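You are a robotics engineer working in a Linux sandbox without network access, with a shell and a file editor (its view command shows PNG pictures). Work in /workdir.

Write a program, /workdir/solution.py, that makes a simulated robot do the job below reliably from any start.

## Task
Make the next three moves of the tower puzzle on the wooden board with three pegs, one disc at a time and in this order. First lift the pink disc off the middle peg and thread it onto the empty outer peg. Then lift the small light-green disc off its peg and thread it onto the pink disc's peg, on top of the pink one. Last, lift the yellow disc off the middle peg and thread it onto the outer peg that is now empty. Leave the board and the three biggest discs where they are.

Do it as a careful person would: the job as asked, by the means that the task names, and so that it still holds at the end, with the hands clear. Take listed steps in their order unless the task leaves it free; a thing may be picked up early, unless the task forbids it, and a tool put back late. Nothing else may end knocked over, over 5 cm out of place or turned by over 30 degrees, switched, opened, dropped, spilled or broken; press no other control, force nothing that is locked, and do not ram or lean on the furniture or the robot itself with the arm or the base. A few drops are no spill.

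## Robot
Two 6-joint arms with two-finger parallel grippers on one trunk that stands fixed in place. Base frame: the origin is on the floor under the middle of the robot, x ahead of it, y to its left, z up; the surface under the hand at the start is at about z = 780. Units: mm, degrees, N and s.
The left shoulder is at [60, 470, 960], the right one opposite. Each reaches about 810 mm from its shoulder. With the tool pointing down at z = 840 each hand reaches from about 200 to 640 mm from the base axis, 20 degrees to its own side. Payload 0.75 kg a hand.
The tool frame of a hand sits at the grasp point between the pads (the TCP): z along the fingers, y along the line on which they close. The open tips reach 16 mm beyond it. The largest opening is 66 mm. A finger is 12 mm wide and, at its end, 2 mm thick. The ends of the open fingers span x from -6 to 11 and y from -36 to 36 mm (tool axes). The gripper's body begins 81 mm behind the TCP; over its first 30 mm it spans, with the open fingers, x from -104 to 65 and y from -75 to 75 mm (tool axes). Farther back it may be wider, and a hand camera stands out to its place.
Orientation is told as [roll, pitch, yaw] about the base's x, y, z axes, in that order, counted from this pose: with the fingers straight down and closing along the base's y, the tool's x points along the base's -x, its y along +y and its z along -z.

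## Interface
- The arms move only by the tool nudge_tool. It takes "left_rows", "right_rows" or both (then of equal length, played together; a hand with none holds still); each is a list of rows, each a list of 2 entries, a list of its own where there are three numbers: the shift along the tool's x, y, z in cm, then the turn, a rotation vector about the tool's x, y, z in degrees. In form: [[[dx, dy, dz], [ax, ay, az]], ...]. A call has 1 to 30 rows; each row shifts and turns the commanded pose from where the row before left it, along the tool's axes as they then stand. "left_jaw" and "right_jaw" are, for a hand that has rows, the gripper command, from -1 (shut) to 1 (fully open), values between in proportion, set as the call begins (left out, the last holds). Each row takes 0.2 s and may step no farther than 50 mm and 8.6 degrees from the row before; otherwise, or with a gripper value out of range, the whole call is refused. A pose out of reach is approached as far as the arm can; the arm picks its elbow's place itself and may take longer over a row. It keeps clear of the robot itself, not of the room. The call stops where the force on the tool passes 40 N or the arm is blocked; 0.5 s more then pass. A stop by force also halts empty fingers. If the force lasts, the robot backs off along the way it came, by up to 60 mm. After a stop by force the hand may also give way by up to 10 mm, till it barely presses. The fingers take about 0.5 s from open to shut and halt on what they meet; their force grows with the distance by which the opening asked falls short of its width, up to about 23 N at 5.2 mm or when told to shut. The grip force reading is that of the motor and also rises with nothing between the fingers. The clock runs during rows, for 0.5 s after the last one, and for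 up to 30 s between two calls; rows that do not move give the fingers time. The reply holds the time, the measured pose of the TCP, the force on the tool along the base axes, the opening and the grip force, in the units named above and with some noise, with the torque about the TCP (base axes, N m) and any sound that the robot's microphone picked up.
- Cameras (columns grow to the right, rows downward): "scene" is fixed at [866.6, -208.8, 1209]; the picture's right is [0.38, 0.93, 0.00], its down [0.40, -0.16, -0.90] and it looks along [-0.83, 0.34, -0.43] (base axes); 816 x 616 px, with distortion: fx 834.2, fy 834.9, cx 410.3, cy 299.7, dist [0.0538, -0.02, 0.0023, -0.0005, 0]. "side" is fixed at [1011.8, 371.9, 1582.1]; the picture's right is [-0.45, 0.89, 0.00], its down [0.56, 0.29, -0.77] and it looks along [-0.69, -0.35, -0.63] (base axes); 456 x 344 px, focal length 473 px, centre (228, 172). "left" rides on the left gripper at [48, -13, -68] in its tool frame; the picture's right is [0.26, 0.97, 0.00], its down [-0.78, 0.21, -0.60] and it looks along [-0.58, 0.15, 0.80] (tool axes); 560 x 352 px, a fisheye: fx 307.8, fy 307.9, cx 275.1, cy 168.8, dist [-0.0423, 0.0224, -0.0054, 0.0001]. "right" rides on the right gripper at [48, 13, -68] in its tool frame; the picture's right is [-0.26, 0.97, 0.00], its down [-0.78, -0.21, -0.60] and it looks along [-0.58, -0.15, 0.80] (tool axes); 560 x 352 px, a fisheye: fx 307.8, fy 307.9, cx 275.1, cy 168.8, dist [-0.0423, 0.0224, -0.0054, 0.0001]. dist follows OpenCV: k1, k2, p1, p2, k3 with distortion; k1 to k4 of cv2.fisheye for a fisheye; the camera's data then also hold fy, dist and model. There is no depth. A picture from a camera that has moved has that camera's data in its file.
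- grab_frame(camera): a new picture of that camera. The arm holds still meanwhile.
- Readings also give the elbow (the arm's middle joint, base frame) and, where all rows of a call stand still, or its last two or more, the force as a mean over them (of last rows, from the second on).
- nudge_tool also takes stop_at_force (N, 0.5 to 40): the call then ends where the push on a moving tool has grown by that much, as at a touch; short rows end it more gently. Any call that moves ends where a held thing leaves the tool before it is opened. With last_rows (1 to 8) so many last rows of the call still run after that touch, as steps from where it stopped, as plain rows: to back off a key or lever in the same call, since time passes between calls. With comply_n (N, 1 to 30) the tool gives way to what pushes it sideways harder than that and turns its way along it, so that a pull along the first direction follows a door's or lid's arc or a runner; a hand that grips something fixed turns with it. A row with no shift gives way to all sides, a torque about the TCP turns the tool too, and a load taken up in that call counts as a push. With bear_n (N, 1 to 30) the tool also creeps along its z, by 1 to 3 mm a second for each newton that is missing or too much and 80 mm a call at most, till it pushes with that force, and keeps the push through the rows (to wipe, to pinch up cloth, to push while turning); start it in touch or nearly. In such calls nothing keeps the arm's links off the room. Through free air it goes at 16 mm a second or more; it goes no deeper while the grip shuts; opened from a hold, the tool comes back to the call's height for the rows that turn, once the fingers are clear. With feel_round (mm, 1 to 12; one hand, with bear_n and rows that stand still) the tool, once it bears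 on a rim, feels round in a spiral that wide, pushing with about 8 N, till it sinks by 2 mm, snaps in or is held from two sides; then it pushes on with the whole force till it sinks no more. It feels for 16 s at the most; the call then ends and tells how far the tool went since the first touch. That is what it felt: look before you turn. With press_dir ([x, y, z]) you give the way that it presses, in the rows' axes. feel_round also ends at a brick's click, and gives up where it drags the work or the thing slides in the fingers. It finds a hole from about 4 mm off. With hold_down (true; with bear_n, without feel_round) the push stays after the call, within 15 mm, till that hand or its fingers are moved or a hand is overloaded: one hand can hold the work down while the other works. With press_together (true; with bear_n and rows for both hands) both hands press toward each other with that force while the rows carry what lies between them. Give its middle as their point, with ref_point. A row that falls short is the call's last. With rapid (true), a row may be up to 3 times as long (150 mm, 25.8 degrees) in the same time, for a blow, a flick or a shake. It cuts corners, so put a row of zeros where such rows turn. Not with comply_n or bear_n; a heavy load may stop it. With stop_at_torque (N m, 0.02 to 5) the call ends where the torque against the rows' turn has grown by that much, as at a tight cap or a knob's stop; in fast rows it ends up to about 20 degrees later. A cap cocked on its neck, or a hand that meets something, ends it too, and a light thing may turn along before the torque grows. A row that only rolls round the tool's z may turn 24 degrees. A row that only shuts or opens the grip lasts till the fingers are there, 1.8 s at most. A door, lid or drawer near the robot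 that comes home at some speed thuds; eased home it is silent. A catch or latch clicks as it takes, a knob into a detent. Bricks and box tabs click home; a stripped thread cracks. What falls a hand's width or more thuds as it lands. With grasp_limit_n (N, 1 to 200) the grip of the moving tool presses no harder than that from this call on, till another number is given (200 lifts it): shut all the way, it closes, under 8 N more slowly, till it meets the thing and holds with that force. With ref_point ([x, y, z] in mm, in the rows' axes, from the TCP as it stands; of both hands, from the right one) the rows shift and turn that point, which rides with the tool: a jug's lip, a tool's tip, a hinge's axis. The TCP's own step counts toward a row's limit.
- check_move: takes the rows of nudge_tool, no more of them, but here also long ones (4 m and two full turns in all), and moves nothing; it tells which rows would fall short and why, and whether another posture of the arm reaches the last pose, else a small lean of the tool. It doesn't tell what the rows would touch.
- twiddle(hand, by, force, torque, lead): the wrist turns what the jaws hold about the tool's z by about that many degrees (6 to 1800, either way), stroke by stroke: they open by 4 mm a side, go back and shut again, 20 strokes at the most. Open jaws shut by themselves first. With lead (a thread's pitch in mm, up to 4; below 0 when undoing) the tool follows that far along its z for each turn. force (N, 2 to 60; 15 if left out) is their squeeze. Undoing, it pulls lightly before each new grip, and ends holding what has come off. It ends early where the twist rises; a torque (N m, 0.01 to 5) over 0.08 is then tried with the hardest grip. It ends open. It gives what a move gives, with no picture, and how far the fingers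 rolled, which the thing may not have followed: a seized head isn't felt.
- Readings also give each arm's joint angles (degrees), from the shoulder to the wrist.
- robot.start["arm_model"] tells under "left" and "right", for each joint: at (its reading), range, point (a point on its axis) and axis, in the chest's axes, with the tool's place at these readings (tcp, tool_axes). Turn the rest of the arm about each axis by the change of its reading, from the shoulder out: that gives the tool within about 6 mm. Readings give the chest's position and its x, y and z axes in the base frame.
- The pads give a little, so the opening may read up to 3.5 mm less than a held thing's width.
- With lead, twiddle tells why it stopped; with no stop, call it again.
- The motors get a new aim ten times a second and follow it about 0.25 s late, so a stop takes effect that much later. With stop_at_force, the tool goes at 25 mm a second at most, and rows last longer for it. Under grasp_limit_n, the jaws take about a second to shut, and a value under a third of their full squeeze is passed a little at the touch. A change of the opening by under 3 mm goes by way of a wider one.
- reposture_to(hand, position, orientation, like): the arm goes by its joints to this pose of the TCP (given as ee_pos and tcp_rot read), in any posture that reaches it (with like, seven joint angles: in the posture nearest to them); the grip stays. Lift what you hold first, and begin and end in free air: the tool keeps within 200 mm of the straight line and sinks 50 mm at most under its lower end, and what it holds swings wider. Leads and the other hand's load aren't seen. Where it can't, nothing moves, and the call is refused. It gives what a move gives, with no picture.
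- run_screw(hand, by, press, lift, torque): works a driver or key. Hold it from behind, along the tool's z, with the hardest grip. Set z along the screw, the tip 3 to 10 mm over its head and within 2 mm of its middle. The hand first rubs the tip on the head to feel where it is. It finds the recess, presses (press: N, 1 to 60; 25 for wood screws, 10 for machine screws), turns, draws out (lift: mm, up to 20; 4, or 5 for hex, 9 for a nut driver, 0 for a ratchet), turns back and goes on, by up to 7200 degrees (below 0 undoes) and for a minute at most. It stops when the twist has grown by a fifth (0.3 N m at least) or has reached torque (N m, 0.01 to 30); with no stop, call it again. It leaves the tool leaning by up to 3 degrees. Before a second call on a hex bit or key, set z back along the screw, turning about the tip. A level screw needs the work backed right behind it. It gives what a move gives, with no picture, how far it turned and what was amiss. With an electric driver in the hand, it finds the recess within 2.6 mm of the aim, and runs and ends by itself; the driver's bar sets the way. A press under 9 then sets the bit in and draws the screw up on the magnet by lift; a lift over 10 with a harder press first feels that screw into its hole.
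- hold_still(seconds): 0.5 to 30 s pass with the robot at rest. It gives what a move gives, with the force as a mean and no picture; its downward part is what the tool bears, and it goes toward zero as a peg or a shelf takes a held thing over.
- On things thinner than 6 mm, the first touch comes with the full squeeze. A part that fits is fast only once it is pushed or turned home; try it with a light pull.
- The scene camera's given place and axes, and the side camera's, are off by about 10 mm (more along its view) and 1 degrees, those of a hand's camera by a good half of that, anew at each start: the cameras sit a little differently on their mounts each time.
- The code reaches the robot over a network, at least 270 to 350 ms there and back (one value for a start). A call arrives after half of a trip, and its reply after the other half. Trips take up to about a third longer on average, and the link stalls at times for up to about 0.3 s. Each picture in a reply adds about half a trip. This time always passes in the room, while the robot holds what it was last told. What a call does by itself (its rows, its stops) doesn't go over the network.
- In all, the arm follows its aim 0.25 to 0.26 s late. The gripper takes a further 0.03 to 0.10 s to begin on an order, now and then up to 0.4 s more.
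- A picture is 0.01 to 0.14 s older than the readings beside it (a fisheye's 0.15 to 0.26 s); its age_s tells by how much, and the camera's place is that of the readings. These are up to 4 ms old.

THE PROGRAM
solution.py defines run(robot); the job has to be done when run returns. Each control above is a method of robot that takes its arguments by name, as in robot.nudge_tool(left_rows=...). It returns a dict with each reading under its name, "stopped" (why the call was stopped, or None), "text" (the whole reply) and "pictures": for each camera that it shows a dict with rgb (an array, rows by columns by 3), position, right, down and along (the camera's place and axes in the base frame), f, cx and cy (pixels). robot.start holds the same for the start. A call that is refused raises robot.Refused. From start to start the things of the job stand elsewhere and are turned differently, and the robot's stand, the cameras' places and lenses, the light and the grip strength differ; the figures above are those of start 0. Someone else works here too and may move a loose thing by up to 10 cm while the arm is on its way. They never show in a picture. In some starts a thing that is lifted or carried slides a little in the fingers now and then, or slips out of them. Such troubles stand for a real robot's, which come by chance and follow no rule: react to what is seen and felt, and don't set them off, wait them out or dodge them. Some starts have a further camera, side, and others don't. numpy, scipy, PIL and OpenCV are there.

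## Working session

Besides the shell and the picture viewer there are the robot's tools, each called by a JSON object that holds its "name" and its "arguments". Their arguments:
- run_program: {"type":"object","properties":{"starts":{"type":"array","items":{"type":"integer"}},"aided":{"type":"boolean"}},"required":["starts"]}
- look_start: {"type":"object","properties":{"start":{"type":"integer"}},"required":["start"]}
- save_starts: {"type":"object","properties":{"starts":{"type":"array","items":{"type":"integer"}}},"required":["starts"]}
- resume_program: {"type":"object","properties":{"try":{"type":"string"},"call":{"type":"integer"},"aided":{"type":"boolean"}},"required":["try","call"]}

Start 0 reads:
clock: 0.0
left_ee_pos: [321.0, 150.9, 1028.2]
left_tcp_rot: [0.6, 0.4, -0.1]
left_force: [-0.4, 0.7, -0.2]
left_ft_torque: [0.01, 0.02, -0.02]
left_grip_width: 66.0
left_gripper_force: 0.1
left_joint angles: [50.8, 10.8, 0.0, 82.1, -0.1, 87.7, 50.6]
left_elbow: [133.1, 381.2, 1243.2]
right_ee_pos: [337.0, -108.7, 1034.5]
right_tcp_rot: [-0.7, 0.4, 0.1]
right_force: [-0.5, 0.1, 0.9]
right_ft_torque: [-0.06, 0.04, 0.03]
right_grip_width: 66.0
right_gripper_force: 0.1
right_joint angles: [52.6, 20.0, 0.0, 67.6, -0.1, 93.2, 52.5]
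right_elbow: [156.1, -343.9, 1222.0]
chest position: [0.1, -0.0, 959.9]
chest axes: [[1.0, -0.0002, 0.0], [0.0002, 1.0, 0.0], [0.0, 0.0, 1.0]]
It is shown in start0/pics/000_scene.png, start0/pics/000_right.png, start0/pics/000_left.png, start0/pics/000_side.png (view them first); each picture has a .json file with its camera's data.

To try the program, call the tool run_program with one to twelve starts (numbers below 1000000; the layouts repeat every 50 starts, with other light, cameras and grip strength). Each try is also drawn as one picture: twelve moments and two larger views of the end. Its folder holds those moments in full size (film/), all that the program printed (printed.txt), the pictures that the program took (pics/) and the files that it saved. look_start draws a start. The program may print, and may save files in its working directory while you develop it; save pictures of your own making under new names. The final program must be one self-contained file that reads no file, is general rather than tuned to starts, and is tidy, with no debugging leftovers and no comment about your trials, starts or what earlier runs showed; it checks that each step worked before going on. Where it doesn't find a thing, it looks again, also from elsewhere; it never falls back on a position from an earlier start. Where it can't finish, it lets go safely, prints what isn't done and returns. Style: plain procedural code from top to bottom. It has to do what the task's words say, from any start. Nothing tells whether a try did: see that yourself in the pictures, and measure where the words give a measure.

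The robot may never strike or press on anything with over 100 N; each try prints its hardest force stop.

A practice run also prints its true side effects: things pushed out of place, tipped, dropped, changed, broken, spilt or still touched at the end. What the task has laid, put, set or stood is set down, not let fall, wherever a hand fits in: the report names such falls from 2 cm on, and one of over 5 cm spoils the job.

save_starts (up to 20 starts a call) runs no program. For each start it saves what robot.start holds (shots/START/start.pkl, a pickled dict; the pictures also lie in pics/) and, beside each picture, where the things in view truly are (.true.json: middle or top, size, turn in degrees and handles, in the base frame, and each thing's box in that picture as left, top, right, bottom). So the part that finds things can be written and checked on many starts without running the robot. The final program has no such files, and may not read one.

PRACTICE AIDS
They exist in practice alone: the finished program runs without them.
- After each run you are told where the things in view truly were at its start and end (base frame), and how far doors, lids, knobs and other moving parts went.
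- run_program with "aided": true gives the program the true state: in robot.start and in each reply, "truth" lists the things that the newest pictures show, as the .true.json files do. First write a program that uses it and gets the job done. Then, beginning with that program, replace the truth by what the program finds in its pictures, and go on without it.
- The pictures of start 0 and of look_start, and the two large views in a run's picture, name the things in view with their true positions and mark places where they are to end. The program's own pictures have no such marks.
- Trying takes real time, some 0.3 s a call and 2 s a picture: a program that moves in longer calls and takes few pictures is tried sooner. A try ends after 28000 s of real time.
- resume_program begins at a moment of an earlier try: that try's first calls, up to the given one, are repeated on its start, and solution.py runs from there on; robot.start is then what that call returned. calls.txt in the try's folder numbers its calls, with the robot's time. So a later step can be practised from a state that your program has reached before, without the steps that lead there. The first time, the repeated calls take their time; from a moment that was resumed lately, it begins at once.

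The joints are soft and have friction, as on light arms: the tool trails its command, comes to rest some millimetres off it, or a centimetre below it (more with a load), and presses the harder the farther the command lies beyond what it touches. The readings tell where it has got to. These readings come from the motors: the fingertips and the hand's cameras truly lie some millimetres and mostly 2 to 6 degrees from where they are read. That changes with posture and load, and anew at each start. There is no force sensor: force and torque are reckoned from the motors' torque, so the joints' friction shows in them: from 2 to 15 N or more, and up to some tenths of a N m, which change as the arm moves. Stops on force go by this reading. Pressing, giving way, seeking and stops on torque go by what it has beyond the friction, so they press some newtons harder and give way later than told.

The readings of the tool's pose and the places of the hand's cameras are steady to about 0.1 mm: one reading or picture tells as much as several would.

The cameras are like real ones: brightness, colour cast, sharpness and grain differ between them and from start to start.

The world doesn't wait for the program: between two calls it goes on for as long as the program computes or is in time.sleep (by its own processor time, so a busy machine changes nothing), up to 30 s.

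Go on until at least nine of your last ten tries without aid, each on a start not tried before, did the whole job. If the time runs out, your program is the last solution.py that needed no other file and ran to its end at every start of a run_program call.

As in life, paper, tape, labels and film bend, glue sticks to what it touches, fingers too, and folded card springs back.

```bash
cd /workdir; ls -laR . | head -60; nproc; free -g; python3 -c "import sys, numpy, scipy, cv2, PIL; print(sys.version, numpy.__version__, scipy.__version__, cv2.__version__, PIL.__version__)"
```

```text
.:
total 16
drwxr-xr-x  4 agent agent 4096 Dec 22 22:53 .
drwxr-xr-x 22 root  root  4096 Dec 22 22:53 ..
drwxr-xr-x  2 agent agent 4096 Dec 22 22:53 pics
drwxr-xr-x  3 agent agent 4096 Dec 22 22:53 start0

./pics:
total 8
drwxr-xr-x 2 agent agent 4096 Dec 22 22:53 .
drwxr-xr-x 4 agent agent 4096 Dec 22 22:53 ..

./start0:
total 12
drwxr-xr-x 3 agent agent 4096 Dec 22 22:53 .
drwxr-xr-x 4 agent agent 4096 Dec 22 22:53 ..
drwxr-xr-x 2 agent agent 4096 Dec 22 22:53 pics

./start0/pics:
total 1432
drwxr-xr-x 2 agent agent   4096 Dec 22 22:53 .
drwxr-xr-x 3 agent agent   4096 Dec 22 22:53 ..
-rw-r--r-- 1 agent agent    272 Jan  1  1970 000_left.json
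-rw-r--r-- 1 agent agent 262108 Jan  1  1970 000_left.png
-rw-r--r-- 1 agent agent    273 Jan  1  1970 000_right.json
-rw-r--r-- 1 agent agent 275992 Jan  1  1970 000_right.png
-rw-r--r-- 1 agent agent    271 Jan  1  1970 000_scene.json
-rw-r--r-- 1 agent agent 622533 Jan  1  1970 000_scene.png
-rw-r--r-- 1 agent agent    197 Jan  1  1970 000_side.json
-rw-r--r-- 1 agent agent 278273 Jan  1  1970 000_side.png
2
               total        used        free      shared  buff/cache   available
Mem:               3           0           3           0           0           3
Swap:              0           0           0
3.13.15 (main, Aug  5 2026, 12:25:43) [GCC 15.3.0] 2.3.5 1.16.1 4.12.0 12.3.0
```

View /workdir/start0/pics/000_scene.png

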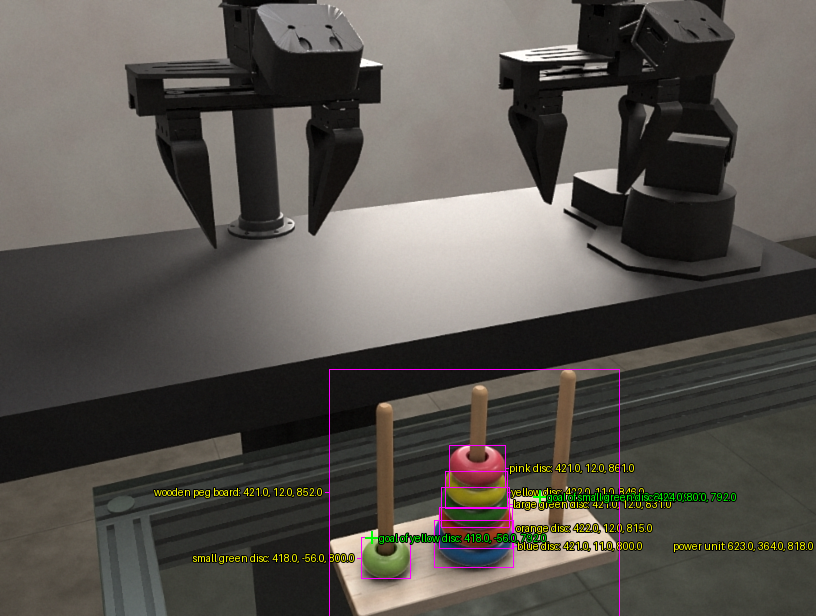

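View /workdir/start0/pics/000_right.png

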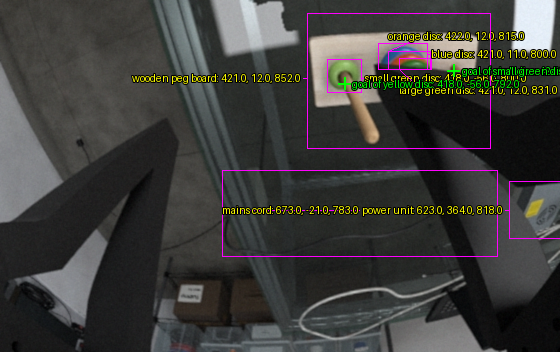

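View /workdir/start0/pics/000_left.png

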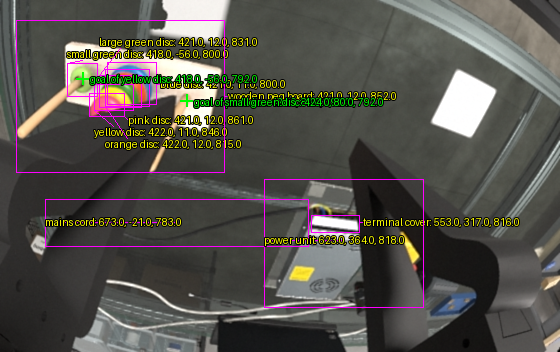

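View /workdir/start0/pics/000_side.png

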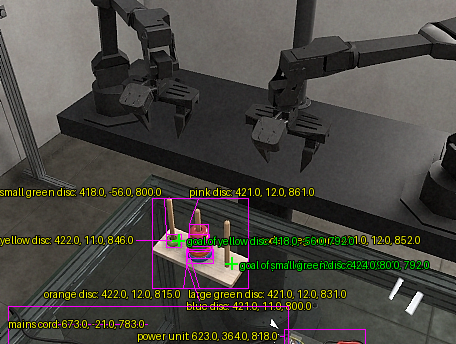

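{"name": "save_starts", "arguments": {"starts": [0,1,2,3,4,5,6,7,8,9,10,11,12,13,14,15,16,17,18,19]}}

```text
shots/0: start.pkl, pics/000_scene.true.json, pics/000_right.true.json, pics/000_left.true.json, pics/000_side.true.json
shots/1: start.pkl, pics/000_scene.true.json, pics/000_right.true.json, pics/000_left.true.json, pics/000_side.true.json
shots/2: start.pkl, pics/000_scene.true.json, pics/000_right.true.json, pics/000_left.true.json, pics/000_side.true.json
shots/3: start.pkl, pics/000_scene.true.json, pics/000_right.true.json, pics/000_left.true.json, pics/000_side.true.json
shots/4: start.pkl, pics/000_scene.true.json, pics/000_right.true.json, pics/000_left.true.json, pics/000_side.true.json
shots/5: start.pkl, pics/000_scene.true.json, pics/000_right.true.json, pics/000_left.true.json, pics/000_side.true.json
shots/6: start.pkl, pics/000_scene.true.json, pics/000_right.true.json, pics/000_left.true.json, pics/000_side.true.json
shots/7: start.pkl, pics/000_scene.true.json, pics/000_right.true.json, pics/000_left.true.json, pics/000_side.true.json
shots/8: start.pkl, pics/000_scene.true.json, pics/000_right.true.json, pics/000_left.true.json, pics/000_side.true.json
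shots/9: start.pkl, pics/000_scene.true.json, pics/000_right.true.json, pics/000_left.true.json, pics/000_side.true.json
shots/10: start.pkl, pics/000_scene.true.json, pics/000_right.true.json, pics/000_left.true.json, pics/000_side.true.json
shots/11: start.pkl, pics/000_scene.true.json, pics/000_right.true.json, pics/000_left.true.json, pics/000_side.true.json
shots/12: start.pkl, pics/000_scene.true.json, pics/000_right.true.json, pics/000_left.true.json, pics/000_side.true.json
shots/13: start.pkl, pics/000_scene.true.json, pics/000_right.true.json, pics/000_left.true.json, pics/000_side.true.json
shots/14: start.pkl, pics/000_scene.true.json, pics/000_right.true.json, pics/000_left.true.json, pics/000_side.true.json
shots/15: start.pkl, pics/000_scene.true.json, pics/000_right.true.json, pics/000_left.true.json, pics/000_side.true.json
shots/16: start.pkl, pics/000_scene.true.json, pics/000_right.true.json, pics/000_left.true.json, pics/000_side.true.json
shots/17: start.pkl, pics/000_scene.true.json, pics/000_right.true.json, pics/000_left.true.json, pics/000_side.true.json
shots/18: start.pkl, pics/000_scene.true.json, pics/000_right.true.json, pics/000_left.true.json, pics/000_side.true.json
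shots/19: start.pkl, pics/000_scene.true.json, pics/000_right.true.json, pics/000_left.true.json, pics/000_side.true.json
```

```bash
cd /workdir; cat start0/pics/*.json; echo; ls -R shots | head -40
```

```text
{"position": [274.4, 138.3, 1096.4], "right": [-0.2548, 0.967, 0.0116], "down": [0.7795, 0.1983, 0.5941], "along": [0.5721, 0.1604, -0.8043], "f": 307.8, "cx": 275.1, "cy": 168.8, "fy": 307.9, "dist": [-0.0423, 0.0224, -0.0054, 0.0001], "model": "fisheye", "age_s": 0.217}{"position": [290.0, -95.1, 1102.6], "right": [0.2544, 0.967, -0.0126], "down": [0.7795, -0.1973, 0.5946], "along": [0.5724, -0.1611, -0.804], "f": 307.8, "cx": 275.1, "cy": 168.8, "fy": 307.9, "dist": [-0.0423, 0.0224, -0.0054, 0.0001], "model": "fisheye", "age_s": 0.195}{"position": [866.6, -208.8, 1209.0], "right": [0.379, 0.9254, 0.0], "down": [0.3995, -0.1636, -0.902], "along": [-0.8347, 0.3419, -0.4317], "f": 834.2, "cx": 410.3, "cy": 299.7, "fy": 834.9, "dist": [0.0538, -0.02, 0.0023, -0.0005, 0], "model": "radial", "age_s": 0.049}{"position": [1011.8, 371.9, 1582.1], "right": [-0.4549, 0.8905, 0.0], "down": [0.5639, 0.2881, -0.7739], "along": [-0.6892, -0.3521, -0.6333], "f": 472.6, "cx": 228.0, "cy": 172.0, "age_s": 0.072}
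shots:
0
1
10
11
12
13
14
15
16
17
18
19
2
3
4
5
6
7
8
9

shots/0:
pics
start.pkl

shots/0/pics:
000_left.json
000_left.png
000_left.true.json
000_right.json
000_right.png
000_right.true.json
000_scene.json
000_scene.png
000_scene.true.json
000_side.json
000_side.png
000_side.true.json
```

{"name": "save_starts", "arguments": {"starts": [20,21,22,23,24,25,26,27,28,29,30,31,32,33,34,35,36,37,38,39]}}

```text
shots/20: start.pkl, pics/000_scene.true.json, pics/000_right.true.json, pics/000_left.true.json, pics/000_side.true.json
shots/21: start.pkl, pics/000_scene.true.json, pics/000_right.true.json, pics/000_left.true.json, pics/000_side.true.json
shots/22: start.pkl, pics/000_scene.true.json, pics/000_right.true.json, pics/000_left.true.json, pics/000_side.true.json
shots/23: start.pkl, pics/000_scene.true.json, pics/000_right.true.json, pics/000_left.true.json, pics/000_side.true.json
shots/24: start.pkl, pics/000_scene.true.json, pics/000_right.true.json, pics/000_left.true.json, pics/000_side.true.json
shots/25: start.pkl, pics/000_scene.true.json, pics/000_right.true.json, pics/000_left.true.json, pics/000_side.true.json
shots/26: start.pkl, pics/000_scene.true.json, pics/000_right.true.json, pics/000_left.true.json, pics/000_side.true.json
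shots/27: start.pkl, pics/000_scene.true.json, pics/000_right.true.json, pics/000_left.true.json, pics/000_side.true.json
shots/28: start.pkl, pics/000_scene.true.json, pics/000_right.true.json, pics/000_left.true.json, pics/000_side.true.json
shots/29: start.pkl, pics/000_scene.true.json, pics/000_right.true.json, pics/000_left.true.json, pics/000_side.true.json
shots/30: start.pkl, pics/000_scene.true.json, pics/000_right.true.json, pics/000_left.true.json, pics/000_side.true.json
shots/31: start.pkl, pics/000_scene.true.json, pics/000_right.true.json, pics/000_left.true.json, pics/000_side.true.json
shots/32: start.pkl, pics/000_scene.true.json, pics/000_right.true.json, pics/000_left.true.json, pics/000_side.true.json
shots/33: start.pkl, pics/000_scene.true.json, pics/000_right.true.json, pics/000_left.true.json, pics/000_side.true.json
shots/34: start.pkl, pics/000_scene.true.json, pics/000_right.true.json, pics/000_left.true.json, pics/000_side.true.json
shots/35: start.pkl, pics/000_scene.true.json, pics/000_right.true.json, pics/000_left.true.json, pics/000_side.true.json
shots/36: start.pkl, pics/000_scene.true.json, pics/000_right.true.json, pics/000_left.true.json, pics/000_side.true.json
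shots/37: start.pkl, pics/000_scene.true.json, pics/000_right.true.json, pics/000_left.true.json, pics/000_side.true.json
shots/38: start.pkl, pics/000_scene.true.json, pics/000_right.true.json, pics/000_left.true.json, pics/000_side.true.json
shots/39: start.pkl, pics/000_scene.true.json, pics/000_right.true.json, pics/000_left.true.json, pics/000_side.true.json
```

```bash
cd /workdir; cat shots/0/pics/000_scene.true.json; echo; cat shots/0/pics/000_left.true.json; echo; python3 -c "
import pickle
d=pickle.load(open('shots/0/start.pkl','rb'))
for k,v in d.items():
    if k=='pictures':
        for c,p in v.items():
            print(c,{a:(b.shape if a=='rgb' else b) for a,b in p.items()})
    else: print(k,':',v)
"
```

```text
{"time_s": 0.0, "things": [{"name": "pink disc", "centre": [421.0, 12.0, 861.0], "size": [40.0, 40.0, 15.0], "yaw": -22.0, "tilt": 0, "foot_top_z": [853.0, 869.0], "box": [449, 445, 505, 487]}, {"name": "left peg", "top": [424.0, 80.0, 792.0], "size": [4.0, 4.0], "yaw": -92.0}, {"name": "small green disc", "centre": [418.0, -56.0, 800.0], "size": [35.0, 35.0, 15.0], "yaw": -90.0, "tilt": 0, "foot_top_z": [792.0, 808.0], "box": [361, 537, 410, 578]}, {"name": "yellow disc", "centre": [422.0, 11.0, 846.0], "size": [44.0, 44.0, 15.0], "yaw": -39.0, "tilt": 0, "foot_top_z": [838.0, 853.0], "box": [445, 471, 507, 508]}, {"name": "right peg", "top": [418.0, -56.0, 792.0], "size": [4.0, 4.0], "yaw": -92.0}, {"name": "large green disc", "centre": [421.0, 12.0, 831.0], "size": [49.0, 49.0, 15.0], "yaw": -56.0, "tilt": 0, "foot_top_z": [823.0, 838.0], "box": [441, 487, 509, 527]}, {"name": "orange disc", "centre": [422.0, 12.0, 815.0], "size": [54.0, 54.0, 15.0], "yaw": -73.0, "tilt": 0, "foot_top_z": [808.0, 823.0], "box": [439, 507, 512, 548]}, {"name":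 "blue disc", "centre": [421.0, 11.0, 800.0], "size": [58.0, 58.0, 15.0], "yaw": -90.0, "tilt": 0, "foot_top_z": [792.0, 808.0], "box": [434, 520, 513, 567]}, {"name": "wooden peg board", "centre": [421.0, 12.0, 852.0], "size": [201.0, 79.0, 145.0], "yaw": -92.0, "tilt": 0, "foot_top_z": [780.0, 925.0], "box": [329, 369, 619, 620]}, {"name": "terminal cover", "centre": [553.0, 317.0, 816.0], "handles": [[545.0, 316.0, 816.0]], "moves": "turns", "axis": [-0.02, 1.0, 0.0], "pivot": [561.0, 323.0, 816.0], "now": -0.0, "shut_open": [0.0, 85.0]}, {"name": "mains cord", "centre": [673.0, -21.0, 783.0], "corners": [[698.0, -272.0, 767.0], [535.0, 257.0, 815.0], [535.0, 257.0, 815.0], [695.0, -274.0, 744.0]], "top_z": 815.0}, {"name": "power unit", "centre": [623.0, 364.0, 818.0], "size": [220.0, 319.0, 78.0], "yaw": -90.0, "tilt": 0, "foot_top_z": [779.0, 857.0], "box": [818, 528, 838, 562]}]}
{"time_s": 0.0, "things": [{"name": "pink disc", "centre": [421.0, 12.0, 861.0], "size": [40.0, 40.0, 15.0], "yaw": -22.0, "tilt": 0, "foot_top_z": [853.0, 869.0], "box": [89, 93, 124, 116]}, {"name": "left peg", "top": [424.0, 80.0, 792.0], "size": [4.0, 4.0], "yaw": -92.0}, {"name": "small green disc", "centre": [418.0, -56.0, 800.0], "size": [35.0, 35.0, 15.0], "yaw": -90.0, "tilt": 0, "foot_top_z": [792.0, 808.0], "box": [67, 63, 97, 96]}, {"name": "yellow disc", "centre": [422.0, 11.0, 846.0], "size": [44.0, 44.0, 15.0], "yaw": -39.0, "tilt": 0, "foot_top_z": [838.0, 853.0], "box": [94, 84, 133, 110]}, {"name": "right peg", "top": [418.0, -56.0, 792.0], "size": [4.0, 4.0], "yaw": -92.0}, {"name": "large green disc", "centre": [421.0, 12.0, 831.0], "size": [49.0, 49.0, 15.0], "yaw": -56.0, "tilt": 0, "foot_top_z": [823.0, 838.0], "box": [99, 75, 141, 107]}, {"name": "orange disc", "centre":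 [422.0, 12.0, 815.0], "size": [54.0, 54.0, 15.0], "yaw": -73.0, "tilt": 0, "foot_top_z": [808.0, 823.0], "box": [105, 69, 149, 106]}, {"name": "blue disc", "centre": [421.0, 11.0, 800.0], "size": [58.0, 58.0, 15.0], "yaw": -90.0, "tilt": 0, "foot_top_z": [792.0, 808.0], "box": [107, 62, 156, 104]}, {"name": "wooden peg board", "centre": [421.0, 12.0, 852.0], "size": [201.0, 79.0, 145.0], "yaw": -92.0, "tilt": 0, "foot_top_z": [780.0, 925.0], "box": [16, 20, 224, 172]}, {"name": "terminal cover", "centre": [553.0, 317.0, 816.0], "handles": [[545.0, 316.0, 816.0]], "moves": "turns", "axis": [-0.02, 1.0, 0.0], "pivot": [561.0, 323.0, 816.0], "now": -0.0, "shut_open": [0.0, 85.0], "box": [311, 215, 359, 232]}, {"name": "mains cord", "centre": [673.0, -21.0, 783.0], "corners": [[698.0, -272.0, 767.0], [535.0, 257.0, 815.0], [535.0, 257.0, 815.0], [695.0, -274.0, 744.0]], "top_z": 815.0, "box": [45, 199, 308, 246]}, {"name": "power unit", "centre": [623.0, 364.0, 818.0], "size": [220.0, 319.0, 78.0], "yaw": -90.0, "tilt": 0, "foot_top_z": [779.0, 857.0], "box": [264, 179, 423, 307]}]}
stopped : None
text : clock: 0.0
left_ee_pos: [321.0, 150.9, 1028.2]
left_tcp_rot: [0.6, 0.4, -0.1]
left_force: [-0.4, 0.7, -0.2]
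left_ft_torque: [0.01, 0.02, -0.02]
left_grip_width: 66.0
left_gripper_force: 0.1
left_joint angles: [50.8, 10.8, 0.0, 82.1, -0.1, 87.7, 50.6]
left_elbow: [133.1, 381.2, 1243.2]
right_ee_pos: [337.0, -108.7, 1034.5]
right_tcp_rot: [-0.7, 0.4, 0.1]
right_force: [-0.5, 0.1, 0.9]
right_ft_torque: [-0.06, 0.04, 0.03]
right_grip_width: 66.0
right_gripper_force: 0.1
right_joint angles: [52.6, 20.0, 0.0, 67.6, -0.1, 93.2, 52.5]
right_elbow: [156.1, -343.9, 1222.0]
chest position: [0.1, -0.0, 959.9]
chest axes: [[1.0, -0.0002, 0.0], [0.0002, 1.0, 0.0], [0.0, 0.0, 1.0]]
clock : 0.0
left_ee_pos : [321.0, 150.9, 1028.2]
left_tcp_rot : [0.6, 0.4, -0.1]
left_force : [-0.4, 0.7, -0.2]
left_ft_torque : [0.01, 0.02, -0.02]
left_grip_width : 66.0
left_gripper_force : 0.1
left_joint angles : [50.8, 10.8, 0.0, 82.1, -0.1, 87.7, 50.6]
left_elbow : [133.1, 381.2, 1243.2]
right_ee_pos : [337.0, -108.7, 1034.5]
right_tcp_rot : [-0.7, 0.4, 0.1]
right_force : [-0.5, 0.1, 0.9]
right_ft_torque : [-0.06, 0.04, 0.03]
right_grip_width : 66.0
right_gripper_force : 0.1
right_joint angles : [52.6, 20.0, 0.0, 67.6, -0.1, 93.2, 52.5]
right_elbow : [156.1, -343.9, 1222.0]
chest position : [0.1, -0.0, 959.9]
chest axes : [[1.0, -0.0002, 0.0], [0.0002, 1.0, 0.0], [0.0, 0.0, 1.0]]
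scene {'position': array([ 866.6, -208.8, 1209. ]), 'right': array([0.379 , 0.9254, 0.    ]), 'down': array([ 0.3995, -0.1636, -0.902 ]), 'along': array([-0.8347,  0.3419, -0.4317]), 'f': 834.2, 'cx': 410.3, 'cy': 299.7, 'fy': 834.9, 'dist': array([ 0.0538, -0.02  ,  0.0023, -0.0005,  0.    ]), 'model': 'radial', 'age_s': 0.049, 'rgb': (616, 816, 3)}
right {'position': array([ 290. ,  -95.1, 1102.6]), 'right': array([ 0.2544,  0.967 , -0.0126]), 'down': array([ 0.7795, -0.1973,  0.5946]), 'along': array([ 0.5724, -0.1611, -0.804 ]), 'f': 307.8, 'cx': 275.1, 'cy': 168.8, 'fy': 307.9, 'dist': array([-0.0423,  0.0224, -0.0054,  0.0001]), 'model': 'fisheye', 'age_s': 0.195, 'rgb': (352, 560, 3)}
left {'position': array([ 274.4,  138.3, 1096.4]), 'right': array([-0.2548,  0.967 ,  0.0116]), 'down': array([0.7795, 0.1983, 0.5941]), 'along': array([ 0.5721,  0.1604, -0.8043]), 'f': 307.8, 'cx': 275.1, 'cy': 168.8, 'fy': 307.9, 'dist': array([-0.0423,  0.0224, -0.0054,  0.0001]), 'model': 'fisheye', 'age_s': 0.217, 'rgb': (352, 560, 3)}
side {'position': array([1011.8,  371.9, 1582.1]), 'right': array([-0.4549,  0.8905,  0.    ]), 'down': array([ 0.5639,  0.2881, -0.7739]), 'along': array([-0.6892, -0.3521, -0.6333]), 'f': 472.6, 'cx': 228.0, 'cy': 172.0, 'age_s': 0.072, 'rgb': (344, 456, 3)}
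arm_model : {'left': {'at': [50.76, 10.85, 0.0, 82.12, -0.05, 87.73, 50.63], 'range': [[-175.0, 175.0], [-104.0, 70.0], [0.0, 0.0], [2.0, 178.0], [-175.0, 175.0], [-105.0, 126.0], [-175.0, 175.0]], 'point': [[60.0, 470.0, -48.0], [60.0, 470.0, 0.0], [60.0, 470.0, 0.0], [132.7, 381.0, 283.4], [259.1, 226.3, 273.1], [322.2, 148.9, 267.9], [321.5, 150.0, 163.1]], 'axis': [[0.0, 0.0, -1.0], [0.7745, 0.6326, 0.0], [0.0, 0.0, 0.0], [0.7745, 0.6326, 0.0], [-0.6317, 0.7735, 0.0518], [0.7745, 0.6325, 0.0009], [0.0071, -0.0101, 0.9999]], 'slides': [False, False, False, False, False, False, False], 'tcp': [320.9, 151.0, 68.2], 'tool_axes': [[-1.0, 0.0015, 0.0063], [0.0015, 0.9999, 0.0101], [-0.0063, 0.0101, -0.9999]]}, 'right': {'at': [52.59, 19.98, 0.0, 67.61, -0.11, 93.21, 52.45], 'range': [[-175.0, 175.0], [-104.0, 70.0], [0.0, 0.0], [2.0, 178.0], [-175.0, 175.0], [-105.0, 126.0], [-175.0, 175.0]], 'point': [[60.0, -470.0, -48.1], [60.0, -470.0, 0.0], [60.0, -470.0, 0.0], [156.3, -344.1, 261.6], [277.7, -185.4, 270.1], [338.4, -106.1, 274.3], [337.7, -107.4, 169.5]], 'axis': [[0.0, 0.0, 1.0], [-0.7943, 0.6076, 0.0], [0.0, 0.0, 0.0], [-0.7943, 0.6076, 0.0], [0.607, 0.7936, 0.0422], [-0.7942, 0.6076, -0.0019], [-0.0069, -0.0121, -0.9999]], 'slides': [False, False, False, False, False, False, False], 'tcp': [337.1, -108.5, 74.5], 'tool_axes': [[-1.0, -0.0014, 0.0061], [-0.0014, 0.9999, -0.0121], [-0.0061, -0.0121, -0.9999]]}}
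```

{"name": "save_starts", "arguments": {"starts": [40,41,42,43,44,45,46,47,48,49]}}

```text
shots/40: start.pkl, pics/000_scene.true.json, pics/000_right.true.json, pics/000_left.true.json, pics/000_side.true.json
shots/41: start.pkl, pics/000_scene.true.json, pics/000_right.true.json, pics/000_left.true.json, pics/000_side.true.json
shots/42: start.pkl, pics/000_scene.true.json, pics/000_right.true.json, pics/000_left.true.json, pics/000_side.true.json
shots/43: start.pkl, pics/000_scene.true.json, pics/000_right.true.json, pics/000_left.true.json, pics/000_side.true.json
shots/44: start.pkl, pics/000_scene.true.json, pics/000_right.true.json, pics/000_left.true.json, pics/000_side.true.json
shots/45: start.pkl, pics/000_scene.true.json, pics/000_right.true.json, pics/000_left.true.json, pics/000_side.true.json
shots/46: start.pkl, pics/000_scene.true.json, pics/000_right.true.json, pics/000_left.true.json, pics/000_side.true.json
shots/47: start.pkl, pics/000_scene.true.json, pics/000_right.true.json, pics/000_left.true.json, pics/000_side.true.json
shots/48: start.pkl, pics/000_scene.true.json, pics/000_right.true.json, pics/000_left.true.json, pics/000_side.true.json
shots/49: start.pkl, pics/000_scene.true.json, pics/000_right.true.json, pics/000_left.true.json, pics/000_side.true.json
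```

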